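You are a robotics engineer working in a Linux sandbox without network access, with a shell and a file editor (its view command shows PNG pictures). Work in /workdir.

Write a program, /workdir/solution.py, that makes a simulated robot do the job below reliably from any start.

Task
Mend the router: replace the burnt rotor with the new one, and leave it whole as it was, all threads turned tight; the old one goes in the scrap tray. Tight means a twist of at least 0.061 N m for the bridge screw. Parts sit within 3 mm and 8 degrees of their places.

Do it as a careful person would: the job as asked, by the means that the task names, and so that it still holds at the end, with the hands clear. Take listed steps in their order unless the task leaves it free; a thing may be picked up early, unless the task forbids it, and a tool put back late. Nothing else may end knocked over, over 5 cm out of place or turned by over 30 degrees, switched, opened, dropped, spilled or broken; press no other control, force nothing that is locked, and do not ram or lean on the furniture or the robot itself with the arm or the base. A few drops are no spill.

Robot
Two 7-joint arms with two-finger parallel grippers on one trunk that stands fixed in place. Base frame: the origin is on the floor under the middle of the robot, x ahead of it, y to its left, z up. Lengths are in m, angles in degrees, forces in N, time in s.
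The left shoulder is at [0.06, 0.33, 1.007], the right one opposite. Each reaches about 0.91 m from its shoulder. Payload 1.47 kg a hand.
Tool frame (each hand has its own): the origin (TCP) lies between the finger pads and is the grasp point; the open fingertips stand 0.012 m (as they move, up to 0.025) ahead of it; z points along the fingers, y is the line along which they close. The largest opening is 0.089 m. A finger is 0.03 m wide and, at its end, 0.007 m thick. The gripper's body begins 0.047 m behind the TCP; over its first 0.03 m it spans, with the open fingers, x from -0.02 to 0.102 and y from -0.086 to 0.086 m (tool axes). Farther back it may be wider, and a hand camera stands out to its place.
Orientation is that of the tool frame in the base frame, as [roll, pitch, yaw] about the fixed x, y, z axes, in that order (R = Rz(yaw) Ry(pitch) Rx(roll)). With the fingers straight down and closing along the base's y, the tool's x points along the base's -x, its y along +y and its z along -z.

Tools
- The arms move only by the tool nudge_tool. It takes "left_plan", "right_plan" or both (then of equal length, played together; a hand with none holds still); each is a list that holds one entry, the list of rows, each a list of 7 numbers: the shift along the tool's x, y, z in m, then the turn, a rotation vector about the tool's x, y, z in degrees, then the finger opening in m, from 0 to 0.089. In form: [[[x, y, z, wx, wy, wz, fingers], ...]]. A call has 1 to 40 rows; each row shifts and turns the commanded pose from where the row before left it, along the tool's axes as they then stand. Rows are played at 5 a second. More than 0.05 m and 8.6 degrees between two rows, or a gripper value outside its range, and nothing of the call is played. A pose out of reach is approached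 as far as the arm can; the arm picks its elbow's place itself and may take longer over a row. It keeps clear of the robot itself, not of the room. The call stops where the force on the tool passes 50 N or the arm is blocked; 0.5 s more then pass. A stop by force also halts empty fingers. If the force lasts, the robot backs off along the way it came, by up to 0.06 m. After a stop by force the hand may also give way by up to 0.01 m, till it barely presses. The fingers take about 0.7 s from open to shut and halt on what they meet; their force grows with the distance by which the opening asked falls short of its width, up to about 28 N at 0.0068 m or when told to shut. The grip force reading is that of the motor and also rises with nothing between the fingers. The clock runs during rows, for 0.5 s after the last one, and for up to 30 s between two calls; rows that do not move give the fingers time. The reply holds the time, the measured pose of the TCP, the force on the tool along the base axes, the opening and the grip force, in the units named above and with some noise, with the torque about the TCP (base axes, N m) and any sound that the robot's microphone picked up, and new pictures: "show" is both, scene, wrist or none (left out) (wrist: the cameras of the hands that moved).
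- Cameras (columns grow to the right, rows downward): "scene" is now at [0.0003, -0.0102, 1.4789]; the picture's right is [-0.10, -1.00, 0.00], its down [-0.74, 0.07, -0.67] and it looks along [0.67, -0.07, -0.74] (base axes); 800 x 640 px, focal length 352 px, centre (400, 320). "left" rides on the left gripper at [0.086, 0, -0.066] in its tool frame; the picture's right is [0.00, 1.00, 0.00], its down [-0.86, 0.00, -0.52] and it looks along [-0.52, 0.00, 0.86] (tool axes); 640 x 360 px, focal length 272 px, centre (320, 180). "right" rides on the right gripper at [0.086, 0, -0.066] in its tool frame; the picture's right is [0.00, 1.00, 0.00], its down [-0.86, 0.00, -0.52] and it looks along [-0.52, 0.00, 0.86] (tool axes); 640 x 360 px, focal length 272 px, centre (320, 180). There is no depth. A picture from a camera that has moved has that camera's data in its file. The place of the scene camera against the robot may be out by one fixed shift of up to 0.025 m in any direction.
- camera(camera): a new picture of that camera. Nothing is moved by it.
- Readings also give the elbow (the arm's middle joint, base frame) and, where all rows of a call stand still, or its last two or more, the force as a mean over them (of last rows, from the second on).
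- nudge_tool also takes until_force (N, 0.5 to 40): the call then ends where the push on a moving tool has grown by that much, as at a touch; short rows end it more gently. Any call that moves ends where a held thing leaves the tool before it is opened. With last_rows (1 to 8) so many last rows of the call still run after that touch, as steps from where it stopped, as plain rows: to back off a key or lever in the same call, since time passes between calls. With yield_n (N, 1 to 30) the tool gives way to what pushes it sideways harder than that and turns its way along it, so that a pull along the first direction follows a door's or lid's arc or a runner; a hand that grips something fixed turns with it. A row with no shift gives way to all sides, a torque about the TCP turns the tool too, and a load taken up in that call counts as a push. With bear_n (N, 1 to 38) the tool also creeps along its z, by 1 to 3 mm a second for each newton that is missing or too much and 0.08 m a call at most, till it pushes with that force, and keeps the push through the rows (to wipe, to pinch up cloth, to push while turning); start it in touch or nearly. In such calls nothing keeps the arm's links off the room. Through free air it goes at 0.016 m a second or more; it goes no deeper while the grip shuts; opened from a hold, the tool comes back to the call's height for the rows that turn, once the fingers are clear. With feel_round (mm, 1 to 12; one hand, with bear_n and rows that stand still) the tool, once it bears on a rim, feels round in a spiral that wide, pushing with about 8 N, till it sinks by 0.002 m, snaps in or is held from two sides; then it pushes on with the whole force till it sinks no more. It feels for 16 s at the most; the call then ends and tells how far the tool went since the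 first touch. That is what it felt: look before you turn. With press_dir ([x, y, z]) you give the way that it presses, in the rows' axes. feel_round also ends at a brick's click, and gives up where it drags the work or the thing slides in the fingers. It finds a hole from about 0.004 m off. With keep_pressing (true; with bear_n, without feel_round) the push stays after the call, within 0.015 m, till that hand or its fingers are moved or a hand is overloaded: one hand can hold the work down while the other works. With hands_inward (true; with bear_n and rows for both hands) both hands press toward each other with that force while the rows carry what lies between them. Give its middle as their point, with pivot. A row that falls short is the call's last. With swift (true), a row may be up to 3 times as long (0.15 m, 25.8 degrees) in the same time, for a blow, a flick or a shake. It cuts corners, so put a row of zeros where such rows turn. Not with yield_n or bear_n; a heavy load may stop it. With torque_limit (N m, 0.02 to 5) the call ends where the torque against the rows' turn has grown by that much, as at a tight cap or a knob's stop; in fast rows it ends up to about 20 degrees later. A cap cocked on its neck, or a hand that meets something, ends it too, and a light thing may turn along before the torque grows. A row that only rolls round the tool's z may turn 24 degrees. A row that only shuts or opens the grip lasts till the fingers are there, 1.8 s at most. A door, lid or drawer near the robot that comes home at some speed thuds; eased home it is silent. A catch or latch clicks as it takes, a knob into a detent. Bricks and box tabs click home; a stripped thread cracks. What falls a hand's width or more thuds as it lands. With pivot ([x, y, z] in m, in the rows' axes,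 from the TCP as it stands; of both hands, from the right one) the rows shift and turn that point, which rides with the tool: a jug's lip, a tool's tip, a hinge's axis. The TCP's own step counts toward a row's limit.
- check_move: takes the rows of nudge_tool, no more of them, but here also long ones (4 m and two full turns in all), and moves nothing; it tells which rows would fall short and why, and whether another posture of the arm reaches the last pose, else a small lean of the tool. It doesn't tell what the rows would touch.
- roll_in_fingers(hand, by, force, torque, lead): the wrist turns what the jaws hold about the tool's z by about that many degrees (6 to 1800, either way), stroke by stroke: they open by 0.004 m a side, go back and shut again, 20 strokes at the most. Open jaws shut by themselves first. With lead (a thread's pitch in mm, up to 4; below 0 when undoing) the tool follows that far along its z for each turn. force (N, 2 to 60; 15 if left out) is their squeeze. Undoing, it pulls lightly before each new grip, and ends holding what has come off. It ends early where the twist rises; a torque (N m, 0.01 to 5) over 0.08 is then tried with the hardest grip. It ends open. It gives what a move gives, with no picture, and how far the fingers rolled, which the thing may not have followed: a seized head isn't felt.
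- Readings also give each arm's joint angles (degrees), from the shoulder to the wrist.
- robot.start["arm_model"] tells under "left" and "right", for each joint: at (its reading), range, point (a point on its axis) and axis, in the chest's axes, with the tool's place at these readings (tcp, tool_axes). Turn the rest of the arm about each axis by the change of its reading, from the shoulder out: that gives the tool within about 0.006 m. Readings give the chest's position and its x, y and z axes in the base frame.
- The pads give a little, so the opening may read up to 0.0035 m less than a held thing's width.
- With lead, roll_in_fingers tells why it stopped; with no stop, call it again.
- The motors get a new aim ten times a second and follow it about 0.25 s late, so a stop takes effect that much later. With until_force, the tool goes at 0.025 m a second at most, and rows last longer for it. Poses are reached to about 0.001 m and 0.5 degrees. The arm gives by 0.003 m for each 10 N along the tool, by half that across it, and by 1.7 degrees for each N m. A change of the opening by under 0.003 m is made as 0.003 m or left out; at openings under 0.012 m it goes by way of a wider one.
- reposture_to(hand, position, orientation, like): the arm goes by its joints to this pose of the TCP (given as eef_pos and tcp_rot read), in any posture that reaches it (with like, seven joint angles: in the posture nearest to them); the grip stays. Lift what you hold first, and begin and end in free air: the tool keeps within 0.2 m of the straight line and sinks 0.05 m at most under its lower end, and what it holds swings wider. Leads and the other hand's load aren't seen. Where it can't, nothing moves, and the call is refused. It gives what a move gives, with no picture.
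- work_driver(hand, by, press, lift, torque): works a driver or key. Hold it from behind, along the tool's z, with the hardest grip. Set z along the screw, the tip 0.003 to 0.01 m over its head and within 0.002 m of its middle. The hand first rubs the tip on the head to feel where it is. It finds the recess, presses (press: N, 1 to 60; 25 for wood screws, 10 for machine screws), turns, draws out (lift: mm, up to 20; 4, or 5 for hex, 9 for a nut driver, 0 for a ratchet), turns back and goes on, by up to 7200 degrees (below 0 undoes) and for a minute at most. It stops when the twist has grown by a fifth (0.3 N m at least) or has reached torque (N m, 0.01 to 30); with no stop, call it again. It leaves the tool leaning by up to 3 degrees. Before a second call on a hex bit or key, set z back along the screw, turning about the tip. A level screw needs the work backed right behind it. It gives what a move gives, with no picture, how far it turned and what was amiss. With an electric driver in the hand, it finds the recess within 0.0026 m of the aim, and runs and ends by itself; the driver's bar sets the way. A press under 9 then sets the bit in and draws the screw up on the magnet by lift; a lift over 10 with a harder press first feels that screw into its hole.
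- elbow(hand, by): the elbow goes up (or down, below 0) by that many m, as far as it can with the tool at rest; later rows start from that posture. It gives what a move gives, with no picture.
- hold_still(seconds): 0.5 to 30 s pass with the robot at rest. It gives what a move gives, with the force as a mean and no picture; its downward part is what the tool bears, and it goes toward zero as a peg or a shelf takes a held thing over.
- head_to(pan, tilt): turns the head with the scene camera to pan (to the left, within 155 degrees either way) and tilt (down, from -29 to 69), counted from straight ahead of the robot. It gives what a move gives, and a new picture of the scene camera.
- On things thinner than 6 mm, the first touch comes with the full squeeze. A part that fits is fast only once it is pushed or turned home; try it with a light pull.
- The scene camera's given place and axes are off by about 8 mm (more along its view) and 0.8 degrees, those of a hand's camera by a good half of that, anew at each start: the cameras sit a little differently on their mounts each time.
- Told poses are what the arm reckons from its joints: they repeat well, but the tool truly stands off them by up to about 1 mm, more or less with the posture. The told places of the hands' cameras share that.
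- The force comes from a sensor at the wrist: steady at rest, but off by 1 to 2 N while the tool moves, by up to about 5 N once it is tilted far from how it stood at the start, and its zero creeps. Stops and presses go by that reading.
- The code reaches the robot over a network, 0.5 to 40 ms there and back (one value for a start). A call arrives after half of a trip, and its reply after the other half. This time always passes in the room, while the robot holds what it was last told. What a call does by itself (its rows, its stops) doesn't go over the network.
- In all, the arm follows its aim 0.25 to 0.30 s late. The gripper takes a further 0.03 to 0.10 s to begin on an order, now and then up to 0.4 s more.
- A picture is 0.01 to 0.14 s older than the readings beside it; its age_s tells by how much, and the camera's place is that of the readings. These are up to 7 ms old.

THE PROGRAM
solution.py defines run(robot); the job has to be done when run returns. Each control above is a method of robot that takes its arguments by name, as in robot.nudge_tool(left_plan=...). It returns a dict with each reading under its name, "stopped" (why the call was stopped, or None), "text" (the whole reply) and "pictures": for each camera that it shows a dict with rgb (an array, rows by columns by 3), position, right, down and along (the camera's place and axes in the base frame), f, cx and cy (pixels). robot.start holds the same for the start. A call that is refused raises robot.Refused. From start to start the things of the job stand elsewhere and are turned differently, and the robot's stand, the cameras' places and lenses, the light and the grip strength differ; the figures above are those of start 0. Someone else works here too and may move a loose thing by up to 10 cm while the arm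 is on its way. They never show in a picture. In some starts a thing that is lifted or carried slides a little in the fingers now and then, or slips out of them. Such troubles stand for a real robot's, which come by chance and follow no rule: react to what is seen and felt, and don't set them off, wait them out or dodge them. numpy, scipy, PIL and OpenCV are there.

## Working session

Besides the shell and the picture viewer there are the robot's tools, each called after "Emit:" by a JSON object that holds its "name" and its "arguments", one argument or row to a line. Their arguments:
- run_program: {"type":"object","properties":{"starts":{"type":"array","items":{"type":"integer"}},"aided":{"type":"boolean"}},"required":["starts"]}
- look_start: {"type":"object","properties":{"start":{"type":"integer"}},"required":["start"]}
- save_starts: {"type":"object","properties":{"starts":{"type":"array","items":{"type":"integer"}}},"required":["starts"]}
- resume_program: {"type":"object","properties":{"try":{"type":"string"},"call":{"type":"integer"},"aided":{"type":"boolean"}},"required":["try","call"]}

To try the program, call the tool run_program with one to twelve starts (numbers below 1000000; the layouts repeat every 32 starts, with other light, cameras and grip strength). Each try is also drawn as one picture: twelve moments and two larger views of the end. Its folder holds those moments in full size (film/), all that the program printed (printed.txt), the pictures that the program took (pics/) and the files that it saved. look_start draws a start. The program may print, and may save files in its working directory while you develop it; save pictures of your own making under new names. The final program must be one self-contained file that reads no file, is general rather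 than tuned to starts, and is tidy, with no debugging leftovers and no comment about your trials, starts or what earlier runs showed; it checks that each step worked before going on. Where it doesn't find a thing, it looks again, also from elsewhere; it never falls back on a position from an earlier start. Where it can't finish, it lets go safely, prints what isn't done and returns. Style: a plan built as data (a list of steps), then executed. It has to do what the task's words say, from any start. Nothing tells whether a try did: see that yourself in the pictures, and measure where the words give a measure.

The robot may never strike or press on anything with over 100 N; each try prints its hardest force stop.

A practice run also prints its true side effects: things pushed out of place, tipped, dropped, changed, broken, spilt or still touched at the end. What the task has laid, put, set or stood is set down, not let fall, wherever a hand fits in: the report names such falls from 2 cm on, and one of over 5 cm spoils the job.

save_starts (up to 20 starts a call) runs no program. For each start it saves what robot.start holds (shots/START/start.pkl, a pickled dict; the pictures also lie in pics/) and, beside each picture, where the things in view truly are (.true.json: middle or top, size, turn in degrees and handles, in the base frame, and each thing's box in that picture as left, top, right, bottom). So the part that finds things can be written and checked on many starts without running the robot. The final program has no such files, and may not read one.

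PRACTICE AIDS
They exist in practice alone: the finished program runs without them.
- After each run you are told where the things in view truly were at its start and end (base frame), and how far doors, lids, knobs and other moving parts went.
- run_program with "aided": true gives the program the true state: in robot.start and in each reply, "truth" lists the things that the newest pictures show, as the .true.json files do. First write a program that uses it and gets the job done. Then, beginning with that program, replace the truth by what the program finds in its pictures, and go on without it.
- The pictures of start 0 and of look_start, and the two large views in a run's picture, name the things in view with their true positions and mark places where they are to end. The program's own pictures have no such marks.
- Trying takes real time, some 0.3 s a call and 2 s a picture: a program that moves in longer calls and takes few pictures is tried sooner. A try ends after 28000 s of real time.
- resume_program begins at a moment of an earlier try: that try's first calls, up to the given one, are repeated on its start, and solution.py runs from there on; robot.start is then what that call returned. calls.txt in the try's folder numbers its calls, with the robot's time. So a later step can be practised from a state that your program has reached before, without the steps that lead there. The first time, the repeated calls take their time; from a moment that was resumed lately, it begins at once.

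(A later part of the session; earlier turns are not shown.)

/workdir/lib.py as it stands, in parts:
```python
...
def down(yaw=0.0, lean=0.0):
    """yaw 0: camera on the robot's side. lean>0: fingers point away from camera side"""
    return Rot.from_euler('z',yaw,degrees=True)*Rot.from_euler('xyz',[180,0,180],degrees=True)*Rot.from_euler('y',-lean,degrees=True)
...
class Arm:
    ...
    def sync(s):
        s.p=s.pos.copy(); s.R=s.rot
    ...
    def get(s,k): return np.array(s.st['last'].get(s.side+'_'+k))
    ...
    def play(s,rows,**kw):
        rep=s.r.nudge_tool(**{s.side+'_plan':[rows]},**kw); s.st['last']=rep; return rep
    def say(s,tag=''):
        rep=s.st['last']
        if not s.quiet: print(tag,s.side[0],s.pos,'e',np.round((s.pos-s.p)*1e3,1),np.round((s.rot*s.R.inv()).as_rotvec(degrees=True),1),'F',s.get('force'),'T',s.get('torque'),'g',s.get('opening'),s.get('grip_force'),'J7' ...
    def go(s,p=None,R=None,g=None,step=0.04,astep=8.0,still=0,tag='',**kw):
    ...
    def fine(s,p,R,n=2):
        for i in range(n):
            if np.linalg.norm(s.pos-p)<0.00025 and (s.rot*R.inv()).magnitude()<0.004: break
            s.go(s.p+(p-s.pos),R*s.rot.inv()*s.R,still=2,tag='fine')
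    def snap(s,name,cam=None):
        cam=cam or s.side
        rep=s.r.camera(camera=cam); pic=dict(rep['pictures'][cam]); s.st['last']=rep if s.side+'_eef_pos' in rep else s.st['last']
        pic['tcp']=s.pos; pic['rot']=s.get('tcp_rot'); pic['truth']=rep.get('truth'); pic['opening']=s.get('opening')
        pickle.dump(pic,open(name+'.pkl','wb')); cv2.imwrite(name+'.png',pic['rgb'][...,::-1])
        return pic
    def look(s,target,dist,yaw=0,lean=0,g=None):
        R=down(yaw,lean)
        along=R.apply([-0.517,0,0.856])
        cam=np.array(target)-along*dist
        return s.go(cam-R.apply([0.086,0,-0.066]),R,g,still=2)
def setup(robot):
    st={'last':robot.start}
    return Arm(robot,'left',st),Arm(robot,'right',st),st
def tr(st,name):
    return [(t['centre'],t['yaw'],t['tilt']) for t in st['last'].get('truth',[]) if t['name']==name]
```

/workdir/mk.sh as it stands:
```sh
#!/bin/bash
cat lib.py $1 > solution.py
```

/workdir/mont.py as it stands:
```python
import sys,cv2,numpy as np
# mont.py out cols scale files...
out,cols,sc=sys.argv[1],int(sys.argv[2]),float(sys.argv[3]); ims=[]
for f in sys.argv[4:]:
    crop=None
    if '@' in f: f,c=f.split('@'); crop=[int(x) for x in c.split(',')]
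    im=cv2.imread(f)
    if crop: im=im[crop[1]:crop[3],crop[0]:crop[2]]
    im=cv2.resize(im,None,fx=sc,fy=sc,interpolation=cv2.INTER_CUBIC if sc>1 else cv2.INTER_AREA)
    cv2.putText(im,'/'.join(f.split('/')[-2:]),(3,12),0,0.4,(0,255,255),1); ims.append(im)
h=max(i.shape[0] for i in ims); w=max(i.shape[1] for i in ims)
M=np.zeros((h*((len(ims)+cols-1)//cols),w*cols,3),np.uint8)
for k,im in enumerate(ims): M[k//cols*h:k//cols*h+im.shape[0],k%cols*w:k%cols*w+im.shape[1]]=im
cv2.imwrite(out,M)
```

View /workdir/v/a.jpg

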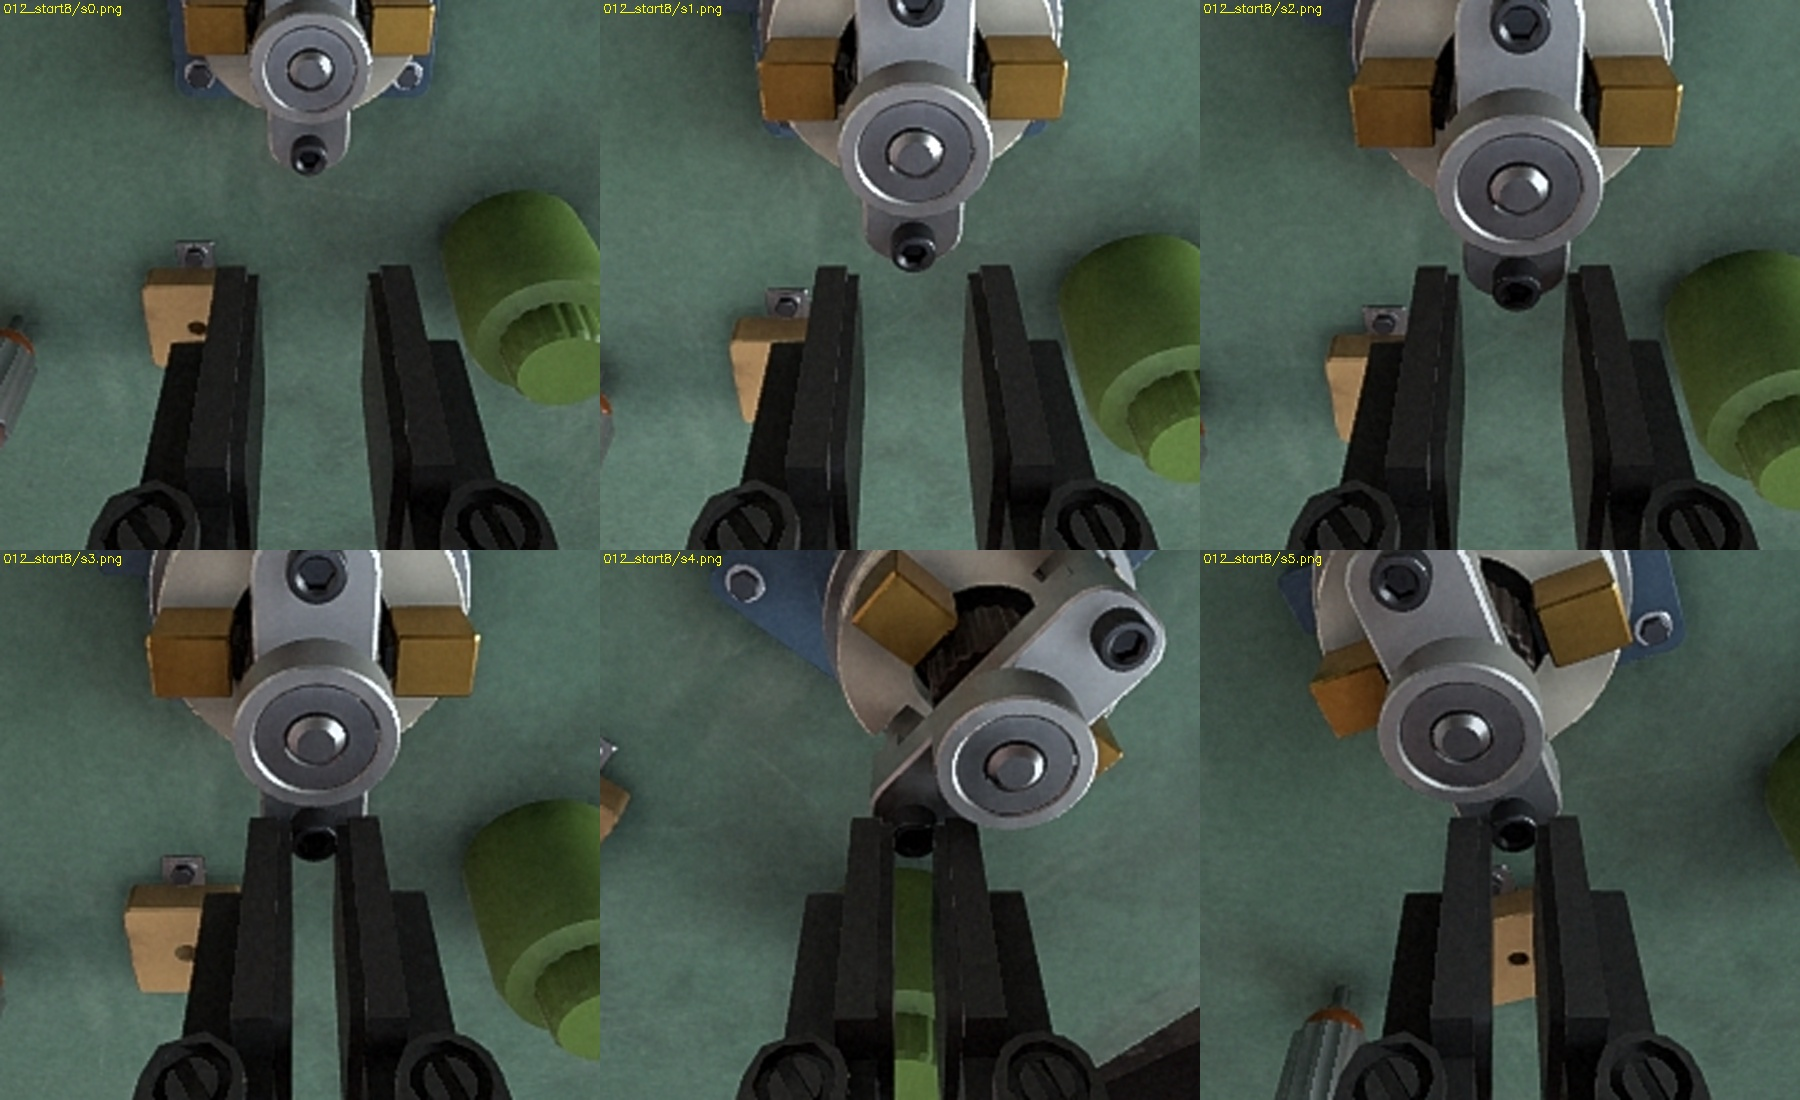

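```bash
cd /workdir; sed -n 27,31p runs/011_start8/calls.txt; D=runs/011_start8;  python3 mont.py v/a.jpg 4 3 $D/{d3,d4,w0,w1}.png@250,110,390,300; cat > e9.py <<'EOF'
def run(robot):
    L,R,st=setup(robot)
    s=np.array([0.5523,0.0713,0])
    def mean():
        T=[];F=[]
        for i in range(3):
            st['last']=robot.hold_still(seconds=0.5); T.append(R.get('torque')); F.append(R.get('force'))
        return np.mean(F,0),np.mean(T,0)
    for yaw in (-81,-96,-111):
      for d in ([0,0],[1,0],[-1,0],[0,1],[0,-1]):
        p=s+[d[0]*1e-3,d[1]*1e-3,0]
        R.quiet=True
        R.go(p+[0,0,0.964],down(yaw),step=0.003); R.fine(p+[0,0,0.964],down(yaw),1)
        R.quiet=False
        R.go(R.p+[0,0,-0.009],step=0.001,until_force=4,tag=f'{yaw} {d}')
EOF
./mk.sh e9.py
```

```text
27 44.0 s nudge_tool
28 45.5 s nudge_tool
29 45.6 s camera
30 108.4 s work_driver
31 108.5 s camera
```

Emit:
{"name": "resume_program", "arguments": {
  "try": "runs/011_start8",
  "call": 29,
  "aided": true
}}

```text
start 8: the program ran to its end; ended at 111 s after 45 calls; force stops 0; side effects: rt driver is still touched; picture: runs/013_start8/film.png
truly, at the start (base frame, m): new rotor middle [0.658, 0.302, 0.8], turned 69.0 degrees; router cap middle [0.549, 0.094, 0.856], turned -81.0 degrees; scrap tray inside top [0.499, -0.195, 0.744], turned -76.0 degrees; hex screwdriver middle [0.632, -0.116, 0.808], turned -81.0 degrees; scrap tray middle [0.499, -0.195, 0.754], turned -76.0 degrees
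truly, at the end (base frame, m): new rotor middle [0.658, 0.302, 0.8], turned 69.0 degrees; brush ring middle [0.549, 0.094, 0.835], turned -81.0 degrees; bearing bridge middle [0.549, 0.094, 0.858], turned -81.0 degrees; bridge screw middle [0.545, 0.117, 0.854], turned -81.0 degrees; bridge screw middle [0.552, 0.071, 0.854], turned -81.0 degrees; router cap middle [0.429, 0.22, 0.778], turned -81.0 degrees; burnt rotor middle [0.549, 0.094, 0.81], turned -81.0 degrees; scrap tray inside top [0.499, -0.195, 0.744], turned -76.0 degrees; hex screwdriver middle [0.552, 0.069, 0.919], turned -111.0 degrees; leaflet middle [0.855, 0.006, 0.873], turned -96.0 degrees; scrap tray middle [0.499, -0.195, 0.754], turned -76.0 degrees
] T [ 0.02 -0.05 -0.02] g 0.0258 20.3 J7 -52.7  stopped in row 8 (right hand): the force on the tool changed by as much as was asked; the commanded pose now lies on the row's line, as far along as t
-96 [-1, 0] r [0.5513 0.0709 0.9612] e [-0.4  0.2  6.2] [-0.1 -0.1  0.1] F [-0.2  0.3  0.2] T [-0.02 -0.05  0.  ] g 0.0258 20.0 J7 -52.7  stopped in row 8 (right hand): the force on the tool changed by as much as was asked; the commanded pose now lies on the row's line, as far along as t
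-96 [0, 1] r [0.5519 0.0721 0.9603] e [-0.1 -0.2  5.6] [-0.1 -0.1  0.1] F [-0.1  0.1  0.7] T [ 0.02 -0.03 -0.02] g 0.0258 20.2 J7 -52.6  stopped in row 9 (right hand): the force on the tool changed by as much as was asked; the commanded pose now lies on the row's line, as far along as t
-96 [0, -1] r [0.5521 0.0713 0.9601] e [0.3 0.6 4.6] [ 0.5 -0.1 -0.4] F [0.  0.9 0.4] T [ 0.08 -0.08  0.01] g 0.0258 19.7 J7 -52.4  stopped in row 9 (right hand): the force on the tool changed by as much as was asked; the commanded pose now lies on the row's line, as far along as t
-111 [0, 0] r [0.553  0.0719 0.9612] e [ 0.2 -0.7  6.2] [-0.5 -0.1  0.2] F [ 0.1 -0.1  0.7] T [ 0.02 -0.03  0.  ] g 0.0258 20.4 J7 -37.8  stopped in row 8 (right hand): the force on the tool changed by as much as was asked; the commanded pose now lies on the row's line, as far along as t
-111 [1, 0] r [0.5533 0.0704 0.9613] e [-0.5 -0.4  6.6] [ 0.4  0.5 -0.2] F [-0.1 -0.2  0.5] T [ 0.02 -0.06 -0.01] g 0.0258 20.1 J7 -38.1  stopped in row 8 (right hand): the force on the tool changed by as much as was asked; the commanded pose now lies on the row's line, as far along as t
-111 [-1, 0] r [0.5509 0.0712 0.9613] e [0.1 0.2 6. ] [-0.1 -0.1  0.3] F [ 0.  -0.1  0.6] T [ 0.03 -0.03 -0.02] g 0.0258 20.0 J7 -37.9  stopped in row 8 (right hand): the force on the tool changed by as much as was asked; the commanded pose now lies on the row's line, as far along as t
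-111 [0, 1] r [0.5532 0.0721 0.9615] e [0.4 0.1 6.2] [-0.1 -0.1 -0.2] F [-0.1  0.2  0.4] T [-0.01 -0.04  0.  ] g 0.0258 19.7 J7 -37.6  stopped in row 8 (right hand): the force on the tool changed by as much as was asked; the commanded pose now lies on the row's line, as far along as t
-111 [0, -1] r [0.552  0.0697 0.9614] e [-0.8  0.   6.1] [-0.1  0.   0.3] F [-0.1  0.1  0.2] T [ 0.04 -0.05  0.  ] g 0.0258 19.7 J7 -38.4  stopped in row 7 (right hand): the force on the tool changed by as much as was asked; the commanded pose now lies on the row's line, as far along as t
```

```bash
cd /workdir; D=$(ls -d runs/* | tail -1); cut -c1-150 $D/printed.txt | head -8
```

```text
-81 [0, 0] r [0.5522 0.0719 0.9581] e [-0.2  0.1  2.5] [-0.   0.2 -0.2] F [-0.3 -0.1  0.6] T [ 0.04 -0.05  0.  ] g 0.0258 19.8 J7 -67.4  stopped in ro
-81 [1, 0] r [0.5532 0.0715 0.9613] e [ 0.1 -0.5  6.1] [ 0.1 -0.4 -0.2] F [-0.1  0.1  0.4] T [-0.01 -0.04 -0.01] g 0.0258 19.8 J7 -67.4  stopped in ro
-81 [-1, 0] r [0.5518 0.0714 0.9583] e [-0.1 -0.1  2.7] [0.1 0.1 0.3] F [-0.9 -0.4  3.1] T [-0.01  0.04 -0.01] g 0.0258 19.5 J7 -67.3  
-81 [0, 1] r [0.5528 0.0721 0.9614] e [ 0.2 -0.1  7. ] [0.1 0.1 0.3] F [-0.1  0.1  0.6] T [-0.01 -0.05  0.  ] g 0.0258 20.5 J7 -67.1  stopped in row 7
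-81 [0, -1] r [0.5528 0.0706 0.9613] e [-0.   0.2  5.9] [-0.4  0.1 -0.2] F [-0.2  0.   0.4] T [ 0.   -0.05 -0.02] g 0.0258 19.6 J7 -67.1  stopped in r
-96 [0, 0] r [0.5519 0.0713 0.9602] e [ 0.1 -0.2  5.5] [ 0.4 -0.2 -0. ] F [0.  0.  0.5] T [ 0.02 -0.06 -0.01] g 0.0258 20.2 J7 -52.6  stopped in row 9
-96 [1, 0] r [0.5535 0.0708 0.9613] e [ 0.2 -0.2  6.1] [-0.2  0.3  0.1] F [-0.1 -0.1  0.3] T [ 0.02 -0.05 -0.02] g 0.0258 20.3 J7 -52.7  stopped in ro
-96 [-1, 0] r [0.5513 0.0709 0.9612] e [-0.4  0.2  6.2] [-0.1 -0.1  0.1] F [-0.2  0.3  0.2] T [-0.02 -0.05  0.  ] g 0.0258 20.0 J7 -52.7  stopped in r
```

View /workdir/v/a.jpg

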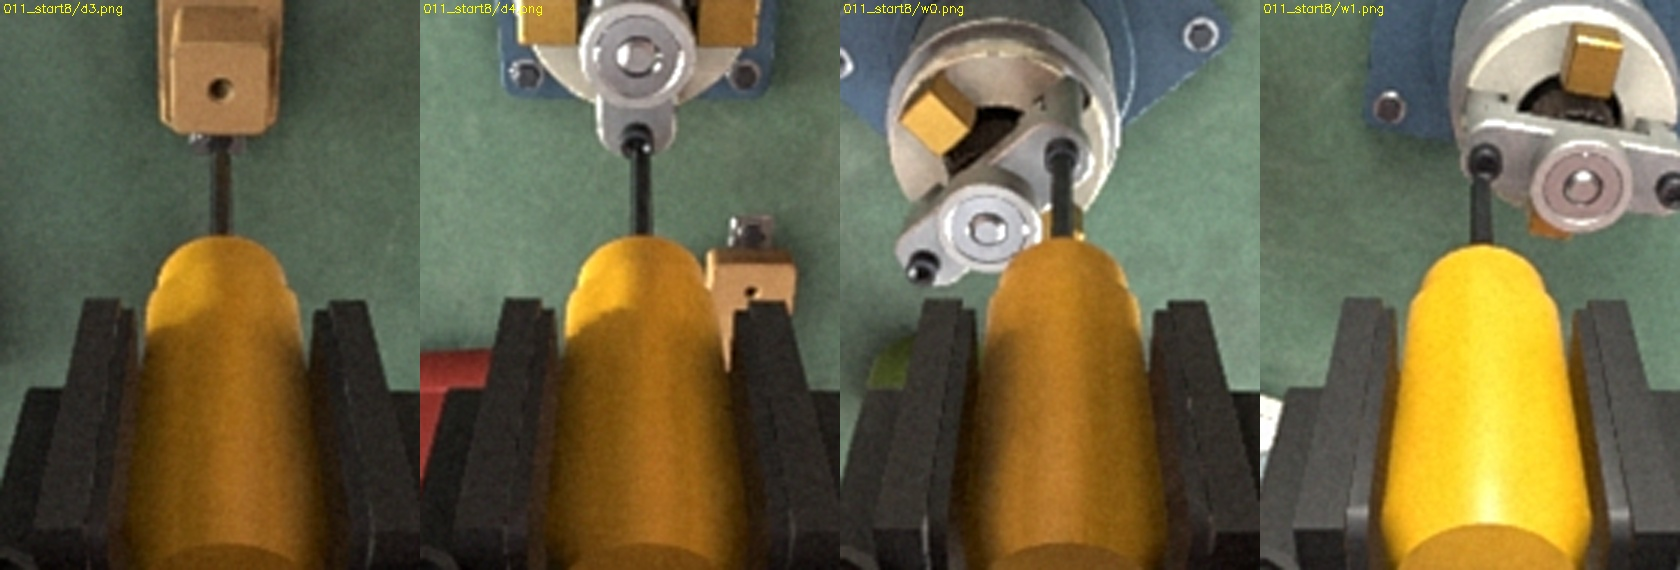

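```bash
cd /workdir; cat > e9.py <<'EOF'
def run(robot):
    L,R,st=setup(robot)
    R.quiet=True
    def mean(n=4):
        T=[];F=[]
        for i in range(n):
            st['last']=robot.hold_still(seconds=0.5); T.append(R.get('torque')); F.append(R.get('force'))
        return np.round(np.mean(F,0),1),np.round(np.mean(T,0),3)
    p=R.pos+[0,0,-0.0005]
    print(mean())
    for a in list(range(4,40,4))+[50,60,50,40,30,20,10]+list(range(5,-100,-5)):
        rep=R.go(p,down(-81+a),astep=4)
        print(a,R.pos,*mean(),tr(st,'bridge screw')[-1],tr(st,'hex screwdriver')[0][1:],rep.get('heard',''))
EOF
./mk.sh e9.py; head -4 runs/013_start8/calls.txt; sed -n 29,34p runs/013_start8/calls.txt
```

```text
1 2.0 s nudge_tool
2 4.9 s nudge_tool
3 7.5 s nudge_tool
4 9.5 s nudge_tool
29 45.6 s camera
30 46.3 s nudge_tool
31 47.5 s nudge_tool
32 50.3 s nudge_tool
33 51.5 s nudge_tool
34 52.6 s nudge_tool
```

Emit:
{"name": "resume_program", "arguments": {
  "try": "runs/013_start8",
  "call": 32,
  "aided": true
}}

```text
start 8: the program ran to its end; ended at 243 s after 189 calls; force stops 0; side effects: rt driver is still touched; picture: runs/014_start8/film.png
truly, at the start (base frame, m): new rotor middle [0.658, 0.302, 0.8], turned 69.0 degrees; router cap middle [0.549, 0.094, 0.856], turned -81.0 degrees; scrap tray inside top [0.499, -0.195, 0.744], turned -76.0 degrees; hex screwdriver middle [0.632, -0.116, 0.808], turned -81.0 degrees; scrap tray middle [0.499, -0.195, 0.754], turned -76.0 degrees
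truly, at the end (base frame, m): new rotor middle [0.658, 0.302, 0.8], turned 69.0 degrees; brush ring middle [0.549, 0.094, 0.835], turned -81.0 degrees; bearing bridge middle [0.549, 0.094, 0.858], turned -81.0 degrees; bridge screw middle [0.545, 0.117, 0.854], turned -81.0 degrees; bridge screw middle [0.552, 0.071, 0.854], turned -130.0 degrees; router cap middle [0.429, 0.22, 0.778], turned -81.0 degrees; burnt rotor middle [0.549, 0.094, 0.81], turned -81.0 degrees; scrap tray inside top [0.499, -0.195, 0.744], turned -76.0 degrees; hex screwdriver middle [0.552, 0.071, 0.916], turned -140.0 degrees; leaflet middle [0.855, 0.006, 0.873], turned -96.0 degrees; scrap tray middle [0.499, -0.195, 0.754], turned -76.0 degrees
-61.0, 0) 
10 [0.5522 0.0713 0.9582] [-0.3  0.2 -0.1] [-0.02  -0.03  -0.002] ([0.552, 0.071, 0.854], -64.0, 0) (-71.0, 0) 
5 [0.5521 0.0716 0.9582] [-0.2  0.  -0.1] [ 0.02  -0.03  -0.005] ([0.552, 0.071, 0.854], -67.0, 0) (-76.0, 0) 
0 [0.5521 0.0715 0.9582] [-0.3  0.  -0.3] [ 0.015 -0.04   0.01 ] ([0.552, 0.071, 0.854], -72.0, 0) (-81.0, 0) 
-5 [0.5521 0.0715 0.9582] [-0.2  0.1 -0. ] [-0.008 -0.035  0.02 ] ([0.552, 0.071, 0.854], -77.0, 0) (-86.0, 0) 
-10 [0.5521 0.0716 0.9582] [-0.1  0.4  0.2] [-0.04  -0.022  0.032] ([0.552, 0.071, 0.854], -82.0, 0) (-91.0, 0) 
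-15 [0.5521 0.0717 0.9582] [-2.   0.5  0.2] [-0.038  0.1    0.045] ([0.552, 0.071, 0.854], -87.0, 0) (-96.0, 0) 
-20 [0.552  0.0717 0.9582] [-0.1  0.4 -0.1] [ 0.005 -0.04   0.06 ] ([0.552, 0.071, 0.854], -92.0, 0) (-101.0, 0) 
-25 [0.5521 0.0716 0.9584] [ 0.2  0.4 -0. ] [-0.042  0.005  0.08 ] ([0.552, 0.071, 0.854], -96.0, 0) (-106.0, 0) 
-30 [0.5522 0.0717 0.9584] [0.2 0.4 0. ] [-0.03  -0.045  0.098] ([0.552, 0.071, 0.854], -101.0, 0) (-111.0, 0) 
-35 [0.552  0.0717 0.9584] [0.4 0.5 0. ] [-0.058  0.02   0.122] ([0.552, 0.071, 0.854], -104.0, 0) (-114.0, 0) 
-40 [0.5522 0.0719 0.9584] [0.2 0.4 0.1] [-0.032 -0.035  0.12 ] ([0.552, 0.071, 0.854], -105.0, 0) (-115.0, 0) 
-45 [0.5523 0.072  0.9583] [0.4 0.6 0.2] [-0.078 -0.008  0.107] ([0.552, 0.071, 0.854], -106.0, 0) (-115.0, 0) 
-50 [0.5524 0.0718 0.9583] [-0.1 -0.2  0.2] [ 0.01  -0.04   0.068] ([0.552, 0.071, 0.854], -106.0, 0) (-115.0, 0) 
-55 [0.5524 0.0717 0.9583] [-0.2 -0.2  0.4] [-0.01  -0.008  0.055] ([0.552, 0.071, 0.854], -106.0, 0) (-115.0, 0) 
-60 [0.5524 0.0718 0.9583] [0.2 0.2 0.4] [-0.03  -0.012  0.15 ] ([0.552, 0.071, 0.854], -108.0, 0) (-118.0, 0) 
-65 [0.5526 0.0716 0.9583] [-0.  -0.   0.3] [-0.032  0.01   0.165] ([0.552, 0.071, 0.854], -112.0, 0) (-122.0, 0) 
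-70 [0.5524 0.0716 0.958 ] [ 0.3  0.  -0. ] [ 0.01  -0.028  0.183] ([0.552, 0.071, 0.854], -116.0, 0) (-127.0, 0) 
-75 [0.5524 0.0715 0.958 ] [ 0.1 -0.   0.4] [-0.025 -0.008  0.185] ([0.552, 0.071, 0.854], -121.0, 0) (-131.0, 0) 
-80 [0.5524 0.0715 0.958 ] [0.3 0.2 0.2] [ 0.018 -0.002  0.232] ([0.552, 0.071, 0.854], -125.0, 0) (-135.0, 0) 
-85 [0.5525 0.0715 0.958 ] [ 0.1 -0.2  0.2] [ 0.008 -0.01   0.228] ([0.552, 0.071, 0.854], -128.0, 0) (-139.0, 0) 
-90 [0.5525 0.0714 0.9579] [0.4 0.3 0.1] [-0.058  0.     0.222] ([0.552, 0.071, 0.854], -129.0, 0) (-140.0, 0) 
-95 [0.5525 0.0713 0.9579] [-0.1 -0.2  0.4] [ 0.012 -0.018  0.227] ([0.552, 0.071, 0.854], -130.0, 0) (-140.0, 0)
```

```bash
cd /workdir; D=$(ls -d runs/* | tail -1); cut -c1-150 $D/printed.txt | head -18
```

```text
(array([-0.3, -0.1,  0.2]), array([ 0.04 , -0.053, -0.005]))
4 [0.5517 0.0721 0.9581] [-2.1  0.   0.4] [-0.023  0.108 -0.01 ] ([0.552, 0.071, 0.854], -81.0, 0) (-77.0, 0) 
8 [0.5519 0.0718 0.9581] [-0.3  0.   0. ] [-0.01  -0.025 -0.018] ([0.552, 0.071, 0.854], -81.0, 0) (-73.0, 0) 
12 [0.5518 0.0719 0.9581] [-0.4  0.1  0.3] [-0.008 -0.053 -0.03 ] ([0.552, 0.071, 0.854], -78.0, 0) (-69.0, 0) 
16 [0.5518 0.0719 0.9581] [-0.3 -0.2  0.2] [ 0.04  -0.028 -0.025] ([0.552, 0.071, 0.854], -74.0, 0) (-65.0, 0) 
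20 [0.5516 0.0718 0.958 ] [-1.5  0.   0.3] [-0.032  0.082 -0.025] ([0.552, 0.071, 0.854], -69.0, 0) (-61.0, 0) 
24 [0.5518 0.0716 0.958 ] [-1.5 -0.2  0.5] [-0.002  0.1   -0.028] ([0.552, 0.071, 0.854], -65.0, 0) (-57.0, 0) 
28 [0.5518 0.0715 0.958 ] [-1.5 -0.2 -0. ] [ 0.008  0.103 -0.02 ] ([0.552, 0.071, 0.854], -61.0, 0) (-53.0, 0) 
32 [0.552  0.0714 0.958 ] [-0.3  0.  -0.2] [ 0.002 -0.018 -0.017] ([0.552, 0.071, 0.854], -56.0, 0) (-49.0, 0) 
36 [0.5519 0.0715 0.9581] [-0.3  0.   0.2] [-0.012 -0.048 -0.012] ([0.552, 0.071, 0.854], -52.0, 0) (-45.0, 0) 
50 [0.5522 0.0718 0.9584] [-1.9 -0.4  0.2] [-0.028  0.075 -0.022] ([0.552, 0.071, 0.855], -38.0, 0) (-31.0, 0) 
60 [0.552  0.0715 0.9584] [-0.2  0.2  0.2] [-0.008 -0.035 -0.01 ] ([0.552, 0.071, 0.855], -28.0, 0) (-21.0, 0) 
50 [0.552  0.0715 0.9584] [-0.3  0.  -0. ] [ 0.    -0.05  -0.002] ([0.552, 0.071, 0.855], -29.0, 0) (-31.0, 0) 
40 [0.552  0.0715 0.9584] [-0.2 -0.2  0. ] [ 0.015 -0.025 -0.01 ] ([0.552, 0.071, 0.855], -34.0, 0) (-41.0, 0) 
30 [0.5521 0.0714 0.9584] [-0.2  0.  -0. ] [ 0.008 -0.03   0.   ] ([0.552, 0.071, 0.855], -44.0, 0) (-51.0, 0) 
20 [0.552  0.0715 0.9583] [-0.2  0.   0.1] [-0.008 -0.035 -0.008] ([0.552, 0.071, 0.854], -54.0, 0) (-61.0, 0) 
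10 [0.5522 0.0713 0.9582] [-0.3  0.2 -0.1] [-0.02  -0.03  -0.002] ([0.552, 0.071, 0.854], -64.0, 0) (-71.0, 0) 
5 [0.5521 0.0716 0.9582] [-0.2  0.  -0.1] [ 0.02  -0.03  -0.005] ([0.552, 0.071, 0.854], -67.0, 0) (-76.0, 0) 
```

```bash
cd /workdir; cat >> lib.py <<'EOF'
def path(s,way):
    """way: list of (p,R,g) one row each"""
    rows=[]
    for p,R,g in way:
        rows+=s.rows(np.array(p),R,g,n=1); s.p=np.array(p); s.R=R
    return rows
EOF
cat > e10.py <<'EOF'
import time
def run(robot):
    L,R,st=setup(robot)
    c=np.array([0.5487,0.094,0])
    s=c+Rot.from_euler('z',9,degrees=True).apply([0,0.023,0])
    def pose(a,z,off=0.010):
        Rr=down(99+a); return s+[0,0,z]-Rr.apply([off,0,0]),Rr
    L.go(*pose(-30,0.90),g=0.014,still=2)
    z=0.8852
    L.go(*pose(-30,z),step=0.003,until_force=3)
    for k in range(18):
        way=[]
        for j in range(4):
            way+=[(*pose(-30,z),0)]
            for a in (-10,10,30,30): z+=0.0008/24; way+=[(*pose(a,z),0)]
            way+=[(*pose(30,z),0.013)]
            for a in (10,-10,-30,-30): way+=[(*pose(a,z),0.013)]
        t0=time.time()
        rep=L.play(path(L,way),swift=True); L.say(f'{k} t={rep["time_s"]} {time.time()-t0:.1f}')
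        print('    ',tr(st,'bridge screw')[0])
        if rep['stopped']: break
    L.snap('a')
EOF
./mk.sh e10.py
```

```text
(no output)
```

Emit:
{"name": "resume_program", "arguments": {
  "try": "runs/011_start8",
  "call": 15,
  "aided": true
}}

```text
start 8: the program ran to its end; ended at 215 s after 21 calls; force stops 0; side effects: none; picture: runs/015_start8/film.png
truly, at the start (base frame, m): new rotor middle [0.658, 0.302, 0.8], turned 69.0 degrees; router cap middle [0.549, 0.094, 0.856], turned -81.0 degrees; scrap tray inside top [0.499, -0.195, 0.744], turned -76.0 degrees; hex screwdriver middle [0.632, -0.116, 0.808], turned -81.0 degrees; scrap tray middle [0.499, -0.195, 0.754], turned -76.0 degrees
truly, at the end (base frame, m): new rotor middle [0.658, 0.302, 0.8], turned 69.0 degrees; brush ring middle [0.549, 0.094, 0.835], turned -81.0 degrees; bearing bridge middle [0.549, 0.094, 0.858], turned -81.0 degrees; bridge screw middle [0.545, 0.117, 0.859], turned -36.0 degrees; bridge screw middle [0.552, 0.071, 0.854], turned -81.0 degrees; router cap middle [0.429, 0.22, 0.778], turned -81.0 degrees; burnt rotor middle [0.549, 0.094, 0.81], turned -81.0 degrees; scrap tray inside top [0.499, -0.195, 0.744], turned -76.0 degrees; hex screwdriver middle [0.632, -0.116, 0.808], turned -81.0 degrees; leaflet middle [0.855, 0.006, 0.873], turned -96.0 degrees; scrap tray middle [0.499, -0.195, 0.754], turned -76.0 degrees
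[0.5484 0.1262 0.885 ] e [-0.3  0.1 -2.9] [ 0.  -0.2 -0.1] F [ 0.  -0.1 -0.3] T [ 0.04  0.   -0.01] g 0.0129 0.1 J7 -97.5  
     ([0.545, 0.117, 0.857], 39.0, 0)
5 t=93.0 10.6 l [0.5483 0.126  0.8852] e [-0.4 -0.1 -3.2] [ 0.2 -0.3  0.2] F [ 0.  -0.2  0. ] T [ 0.04 -0.01 -0.01] g 0.0129 0.0 J7 -96.2  
     ([0.545, 0.117, 0.858], -83.0, 0)
6 t=103.2 10.2 l [0.5487 0.1261 0.8851] e [ 0.   0.  -3.8] [-0.  -0.3 -0. ] F [-0.1 -0.2  0.1] T [ 0.04 -0.01  0.  ] g 0.0129 0.0 J7 -96.9  
     ([0.545, 0.117, 0.858], 158.0, 0)
7 t=113.4 10.3 l [0.5488 0.1259 0.885 ] e [ 0.1 -0.2 -4.5] [ 0.2 -0.2  0.1] F [-0.4 -0.2  0.1] T [ 0.03 -0.06 -0.01] g 0.0129 0.1 J7 -96.7  
     ([0.545, 0.117, 0.859], 38.0, 0)
8 t=123.5 10.0 l [0.5482 0.1266 0.8852] e [-0.5  0.5 -4.8] [ 0.2 -0.4 -0. ] F [-0.4 -0.4 -0.1] T [ 0.07 -0.05 -0.01] g 0.0129 0.0 J7 -96.8  
     ([0.545, 0.117, 0.859], -83.0, 0)
9 t=133.7 10.6 l [0.5479 0.1265 0.8852] e [-0.8  0.4 -5.3] [-0.1 -0.1  0. ] F [-0.2  0.1  0.1] T [-0.01 -0.02 -0.01] g 0.0129 0.0 J7 -97.0  
     ([0.545, 0.117, 0.859], 167.0, 0)
10 t=143.8 9.3 l [0.5483 0.1264 0.8856] e [-0.4  0.3 -5.5] [ 0.1 -0.1  0.2] F [-0.2 -0.1  0.2] T [ 0.02 -0.03 -0.02] g 0.0133 0.1 J7 -96.6  
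     ([0.545, 0.117, 0.859], 56.0, 0)
11 t=154.0 9.8 l [0.549  0.127  0.8853] e [ 0.3  0.9 -6.3] [ 0.1 -0.1 -0. ] F [-0.1 -0.3  0.1] T [ 0.05  0.   -0.02] g 0.0133 0.2 J7 -96.8  
     ([0.545, 0.117, 0.859], -61.0, 0)
12 t=164.2 11.4 l [0.5488 0.1264 0.8851] e [ 0.1  0.3 -7. ] [-0.1 -0.2 -0. ] F [-0.1 -0.4  0.2] T [ 0.06 -0.02 -0.01] g 0.0133 0.2 J7 -96.1  
     ([0.545, 0.117, 0.859], 174.0, 0)
13 t=174.3 11.4 l [0.5488 0.1263 0.885 ] e [ 0.1  0.2 -7.7] [-0.  -0.   0.1] F [-0.1 -0.2  0.1] T [ 0.04 -0.02 -0.01] g 0.0133 0.2 J7 -95.9  
     ([0.545, 0.117, 0.859], 55.0, 0)
14 t=184.9 10.3 l [0.5488 0.1267 0.8852] e [ 0.1  0.6 -8. ] [ 0.  -0.2 -0.1] F [-0.2 -0.2  0.2] T [ 0.04 -0.02 -0.01] g 0.0133 0.1 J7 -96.6  
     ([0.545, 0.117, 0.859], -64.0, 0)
15 t=195.5 9.4 l [0.5487 0.1269 0.8852] e [ 0.   0.8 -8.5] [ 0.2 -0.2  0.1] F [-0.3  0.   0. ] T [ 0.   -0.04 -0.01] g 0.0133 0.1 J7 -96.3  
     ([0.545, 0.117, 0.859], 180.0, 0)
16 t=205.7 9.2 l [0.5489 0.1265 0.8851] e [ 0.2  0.4 -9.2] [ 0.1 -0.3 -0.1] F [ 0.  -0.1  0. ] T [ 0.02  0.   -0.01] g 0.0133 0.1 J7 -95.7  
     ([0.545, 0.117, 0.859], 82.0, 0)
17 t=215.4 9.4 l [0.5484 0.1265 0.885 ] e [-0.3  0.4 -9.8] [ 0.1 -0.3 -0.2] F [-0.1  0.   0.2] T [ 0.02 -0.01 -0.01] g 0.0133 0.0 J7 -96.1  
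     ([0.545, 0.117, 0.859], -36.0, 0)
```

```bash
cd /workdir; D=$(ls -d runs/* | tail -1); cut -c1-170 $D/printed.txt | head -12
```

```text
 l [0.5478 0.1259 0.8982] e [-0.9 -0.2 -1.8] [ 0.   0.4 -0. ] F [ 0.  -0.3  0. ] T [0.05 0.   0.  ] g 0.0141 0.0 J7 -97.6  
 l [0.5484 0.1257 0.885 ] e [-0.3 -0.4 -0.2] [-0.   0.4 -0. ] F [-0.5  0.1  0.8] T [-0.01 -0.03 -0.01] g 0.0141 0.0 J7 -98.3  stopped in row 5 (left hand): the force on t
0 t=41.6 15.7 l [0.5484 0.1262 0.885 ] e [-0.3  0.1 -0.7] [0.2 0.  0. ] F [-0.1  0.1  0. ] T [-0.02 -0.01  0.  ] g 0.0125 0.0 J7 -97.6  
     ([0.545, 0.117, 0.855], 159.0, 0)
1 t=51.8 13.1 l [0.548  0.1262 0.8851] e [-0.7  0.1 -1.2] [ 0.1 -0.1 -0. ] F [-0.1 -0.2  0.1] T [ 0.04 -0.01 -0.01] g 0.0129 0.0 J7 -97.6  
     ([0.545, 0.117, 0.855], 39.0, 0)
2 t=61.9 12.6 l [0.5483 0.1258 0.8855] e [-0.4 -0.3 -1.3] [ 0.1 -0.3 -0.2] F [-0.2 -0.2  0. ] T [ 0.03 -0.02 -0.01] g 0.0129 0.0 J7 -97.5  
     ([0.545, 0.117, 0.856], -81.0, 0)
3 t=72.1 10.7 l [0.5482 0.1261 0.8852] e [-0.5  0.  -2.1] [ 0.3 -0.3  0.1] F [-0.1 -0.1  0.1] T [ 0.02 -0.02  0.  ] g 0.0129 0.0 J7 -96.3  
     ([0.545, 0.117, 0.857], 160.0, 0)
4 t=82.3 9.0 l [0.5484 0.1262 0.885 ] e [-0.3  0.1 -2.9] [ 0.  -0.2 -0.1] F [ 0.  -0.1 -0.3] T [ 0.04  0.   -0.01] g 0.0129 0.1 J7 -97.5  
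     ([0.545, 0.117, 0.857], 39.0, 0)
```

```bash
cd /workdir; cat > e11.py <<'EOF'
import time
def run(robot):
    L,R,st=setup(robot)
    c=np.array([0.5487,0.094,0])
    L.go(L.p+[0,0,0.03])
    for d in (0.00004,0.00006,0.00014,0.0004):
        p=L.pos; L.play([[0,0,-d,0,0,0,0.013]]*40); print(d*40,L.pos-p)
    for d in (0.04,0.06,0.14):
        p=L.rot; L.play([[0,0,0,0,0,d,0.013]]*40); print(d*40,(p.inv()*L.rot).as_rotvec(degrees=True))
    L.sync()
    s=c+Rot.from_euler('z',9,degrees=True).apply([0,-0.023,0])
    def pose(a,z,off=-0.010):
        Rr=down(99+a); return s+[0,0,z]-Rr.apply([off,0,0]),Rr
    L.go(*pose(-30,0.91),g=0.014,still=2); L.fine(*pose(-30,0.91))
    z=0.8855
    L.go(*pose(-30,z),step=0.003,until_force=3)
    for k in range(10):
        way=[]
        for j in range(4):
            way+=[(*pose(-30,z),0)]
            for a in (-10,10,30,30): way+=[(*pose(a,z),0)]
            way+=[(*pose(30,z),0.013)]
            for a in (10,-10,-30,-30): way+=[(*pose(a,z),0.013)]
        rep=L.play(path(L,way),swift=True)
        print('    ',tr(st,'bridge screw')[-1],rep.get('heard'))
        if rep['stopped']: break
    L.go(L.p+[0,0,0.03],g=0.04)
    L.go(c+[0,0,0.91],down(99),still=2); L.snap('a')
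    print('MARK',st['last']['time_s'])
    z=0.8855
    L.go(c+[0,0,z],step=0.005); L.fine(c+[0,0,z],down(99)); L.go(g=0,still=4); L.snap('b')
    for k in range(8):
        L.go(L.p+[0,0,0.001],still=1); print('    ',tr(st,'bearing bridge'),tr(st,'bridge screw'))
    L.go(L.p+[0,0,0.03],step=0.003);  print('    ',tr(st,'bearing bridge'),tr(st,'bridge screw')); L.snap('c')
    R.look(c+[0,0,0.88],0.22,20,55); R.snap('d')
EOF
./mk.sh e11.py
```

```text
(no output)
```

Emit:
{"name": "resume_program", "arguments": {
  "try": "runs/015_start8",
  "call": 27,
  "aided": true
}}

```text
start 8: the program ran to its end; ended at 325 s after 42 calls; force stops 0; side effects: rt bridge is still touched; picture: runs/016_start8/film.png
truly, at the start (base frame, m): new rotor middle [0.658, 0.302, 0.8], turned 69.0 degrees; router cap middle [0.549, 0.094, 0.856], turned -81.0 degrees; scrap tray inside top [0.499, -0.195, 0.744], turned -76.0 degrees; hex screwdriver middle [0.632, -0.116, 0.808], turned -81.0 degrees; scrap tray middle [0.499, -0.195, 0.754], turned -76.0 degrees
truly, at the end (base frame, m): new rotor middle [0.658, 0.302, 0.8], turned 69.0 degrees; brush ring middle [0.549, 0.094, 0.835], turned -81.0 degrees; bearing bridge middle [0.548, 0.094, 0.896], turned -82.0 degrees; bridge screw middle [0.545, 0.117, 0.892], turned 168.0 degrees; bridge screw middle [0.552, 0.071, 0.892], turned 164.0 degrees; router cap middle [0.429, 0.22, 0.778], turned -81.0 degrees; burnt rotor middle [0.549, 0.094, 0.81], turned -81.0 degrees; hex screwdriver middle [0.632, -0.116, 0.808], turned -81.0 degrees; scrap tray middle [0.499, -0.195, 0.754], turned -76.0 degrees; leaflet middle [0.855, 0.006, 0.873], turned -96.0 degrees
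0.1 -0.3 -0.6] [ 0.3 -0.1 -0.1] F [-0.1 -0.2  0.3] T [ 0.04 -0.01 -0.01] g 0.0399 0.1 J7 -64.6  
 l [0.5484 0.0943 0.8855] e [ 0.  -0.2 -0.5] [ 0.3 -0.1 -0.1] F [-0.1 -0.2  0.6] T [ 0.05 -0.03  0.  ] g 0.0239 20.4 J7 -64.6  
 l [0.5485 0.0943 0.8863] e [ 0.1 -0.2 -0.7] [ 0.3 -0.1 -0.1] F [ 0.  -0.3  0.2] T [0.06 0.02 0.  ] g 0.0239 19.8 J7 -64.5  
     [([0.549, 0.094, 0.859], -82.0, 0)] [([0.545, 0.117, 0.859], 167.0, 0), ([0.552, 0.071, 0.859], 164.0, 0)]
 l [0.5485 0.0943 0.8872] e [ 0.1 -0.2 -0.8] [ 0.3 -0.1 -0.1] F [-0.3  0.   0.1] T [ 0.03 -0.03 -0.01] g 0.0239 19.5 J7 -64.5  
     [([0.549, 0.094, 0.86], -82.0, 0)] [([0.545, 0.117, 0.859], 167.0, 0), ([0.552, 0.071, 0.859], 164.0, 0)]
 l [0.5484 0.0942 0.8881] e [ 0.  -0.3 -0.9] [ 0.3 -0.1 -0.1] F [-0.5 -0.4  0. ] T [ 0.08 -0.05 -0.01] g 0.0239 20.2 J7 -64.4  
     [([0.549, 0.094, 0.861], -82.0, 0)] [([0.545, 0.117, 0.859], 167.0, 0), ([0.552, 0.071, 0.859], 164.0, 0)]
 l [0.5483 0.0941 0.89  ] e [-0.1 -0.4  0. ] [ 0.3 -0.1 -0.1] F [-0.1 -0.1 -0.1] T [ 0.03 -0.02 -0.01] g 0.0239 19.5 J7 -64.4  
     [([0.549, 0.094, 0.863], -82.0, 0)] [([0.545, 0.117, 0.859], 167.0, 0), ([0.552, 0.071, 0.859], 164.0, 0)]
 l [0.5485 0.0943 0.8908] e [ 0.1 -0.2 -0.2] [ 0.3 -0.1 -0.1] F [-0.2 -0.4 -0.3] T [ 0.07 -0.04  0.  ] g 0.0239 20.2 J7 -64.3  
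     [([0.549, 0.094, 0.863], -82.0, 0)] [([0.545, 0.117, 0.86], 167.0, 0), ([0.552, 0.071, 0.86], 164.0, 0)]
 l [0.5484 0.0943 0.8917] e [ 0.  -0.2 -0.3] [ 0.3 -0.1 -0.1] F [-0.3 -0.4 -0.2] T [ 0.08 -0.05 -0.01] g 0.0239 20.0 J7 -64.3  
     [([0.549, 0.094, 0.864], -82.0, 0)] [([0.545, 0.117, 0.861], 168.0, 0), ([0.553, 0.071, 0.861], 164.0, 0)]
 l [0.5487 0.0942 0.8927] e [ 0.3 -0.3 -0.3] [ 0.3 -0.1 -0.1] F [-0.1 -0.2 -0.2] T [ 0.05 -0.01 -0.01] g 0.0239 19.5 J7 -64.2  
     [([0.549, 0.094, 0.865], -82.0, 0)] [([0.545, 0.117, 0.862], 168.0, 0), ([0.553, 0.071, 0.862], 164.0, 0)]
 l [0.5486 0.0943 0.8935] e [ 0.2 -0.2 -0.5] [ 0.3 -0.1 -0.1] F [ 0.  -0.5 -0.2] T [ 0.07 -0.01 -0.01] g 0.0239 20.3 J7 -64.2  
     [([0.549, 0.094, 0.866], -82.0, 0)] [([0.545, 0.117, 0.863], 168.0, 0), ([0.553, 0.071, 0.863], 164.0, 0)]
 l [0.5483 0.0941 0.9235] e [-0.1 -0.4 -0.5] [ 0.3 -0.1 -0.1] F [ 0.1 -0.3 -0.4] T [0.07 0.01 0.  ] g 0.0239 20.1 J7 -62.9  
     [([0.548, 0.094, 0.896], -82.0, 0)] [([0.545, 0.117, 0.892], 168.0, 0), ([0.552, 0.071, 0.892], 164.0, 0)]
 r [0.44   0.0542 0.9268] e [ 0.4 -0.1 -0.6] [-0.3  0.   0.2] F [0.5 0.8 0. ] T [-0.05  0.03 -0.09] g 0.0889 0.1 J7 -54.6
```

```bash
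cd /workdir; D=$(ls -d runs/* | tail -1); cut -c1-170 $D/printed.txt | head -32;  python3 mont.py v/a.jpg 4 2.2 $D/{a,b,c,d}.png@210,80,430,330
```

```text
 l [0.5482 0.1263 0.9142] e [ 0.2 -0.3 -0.8] [ 0.1 -0.   0.1] F [-0.2 -0.2  0. ] T [ 0.03 -0.02 -0.01] g 0.0129 0.1 J7 -95.6  
0.0016 [-0.0003  0.0003  0.0009]
0.0024000000000000002 [0.     0.     0.0039]
0.005599999999999999 [ 0.0001 -0.0003  0.0041]
0.016 [ 0.0003 -0.0001  0.0156]
1.6 [0.     0.0026 1.5   ]
2.4 [-0.      0.0044  2.5   ]
5.6000000000000005 [0.     0.0096 5.5   ]
 l [0.5488 0.0618 0.9097] e [ 0.1 -0.1 -0.3] [0.1 0.1 0. ] F [ 0.1 -0.3  0. ] T [ 0.04  0.02 -0.02] g 0.0129 0.0 J7 -90.8  
fine l [0.5485 0.0623 0.9095] e [-0.1  0.2 -0.8] [0.3 0.1 0. ] F [ 0.  -0.2  0.3] T [ 0.03  0.01 -0.01] g 0.0129 0.1 J7 -90.8  
fine l [0.5486 0.0619 0.9106] e [-0.2  0.2 -0.2] [0.4 0.2 0. ] F [-0.3 -0.1  0.2] T [ 0.03 -0.05 -0.01] g 0.0129 0.0 J7 -90.8  
 l [0.5492 0.0617 0.8852] e [ 0.5 -0.2 -0.3] [0.1 0.1 0. ] F [-0.1 -0.2  0.1] T [ 0.04 -0.02 -0.01] g 0.0129 0.1 J7 -91.5  
     ([0.552, 0.071, 0.855], 159.0, 0) None
     ([0.552, 0.071, 0.855], 39.0, 0) None
     ([0.552, 0.071, 0.856], -81.0, 0) None
     ([0.552, 0.071, 0.857], 160.0, 0) None
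     ([0.552, 0.071, 0.857], 39.0, 0) None
     ([0.552, 0.071, 0.858], -81.0, 0) None
     ([0.552, 0.071, 0.858], 159.0, 0) None
     ([0.552, 0.071, 0.859], 38.0, 0) None
     ([0.552, 0.071, 0.859], -81.0, 0) None
     ([0.552, 0.071, 0.859], 164.0, 0) None
 l [0.5489 0.0615 0.916 ] e [ 0.2 -0.4  0.5] [ 0.2 -0.2 -0.3] F [-0.2 -0.1  0.2] T [ 0.03 -0.03 -0.01] g 0.0399 0.1 J7 -89.8  
 l [0.5489 0.0941 0.9098] e [ 0.2  0.1 -0.2] [ 0.1  0.  -0.2] F [-0.3 -0.4  0. ] T [ 0.07 -0.04 -0.01] g 0.0399 0.0 J7 -63.5  
MARK 304.8
 l [0.5492 0.0944 0.8852] e [ 0.5  0.4 -0.3] [ 0.1  0.  -0.2] F [-0.3 -0.3  0.2] T [ 0.05 -0.05 -0.02] g 0.0399 0.0 J7 -65.2  
fine l [0.5485 0.0931 0.8853] e [ 0.3 -0.5 -0.5] [ 0.2 -0.1 -0.4] F [-0.2 -0.4  0.2] T [ 0.08 -0.03 -0.02] g 0.0399 0.0 J7 -65.0  
fine l [0.5483 0.0942 0.8854] e [-0.1 -0.3 -0.6] [ 0.3 -0.1 -0.1] F [-0.1 -0.2  0.3] T [ 0.04 -0.01 -0.01] g 0.0399 0.1 J7 -64.6  
 l [0.5484 0.0943 0.8855] e [ 0.  -0.2 -0.5] [ 0.3 -0.1 -0.1] F [-0.1 -0.2  0.6] T [ 0.05 -0.03  0.  ] g 0.0239 20.4 J7 -64.6  
 l [0.5485 0.0943 0.8863] e [ 0.1 -0.2 -0.7] [ 0.3 -0.1 -0.1] F [ 0.  -0.3  0.2] T [0.06 0.02 0.  ] g 0.0239 19.8 J7 -64.5  
     [([0.549, 0.094, 0.859], -82.0, 0)] [([0.545, 0.117, 0.859], 167.0, 0), ([0.552, 0.071, 0.859], 164.0, 0)]
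 l [0.5485 0.0943 0.8872] e [ 0.1 -0.2 -0.8] [ 0.3 -0.1 -0.1] F [-0.3  0.   0.1] T [ 0.03 -0.03 -0.01] g 0.0239 19.5 J7 -64.5  
```

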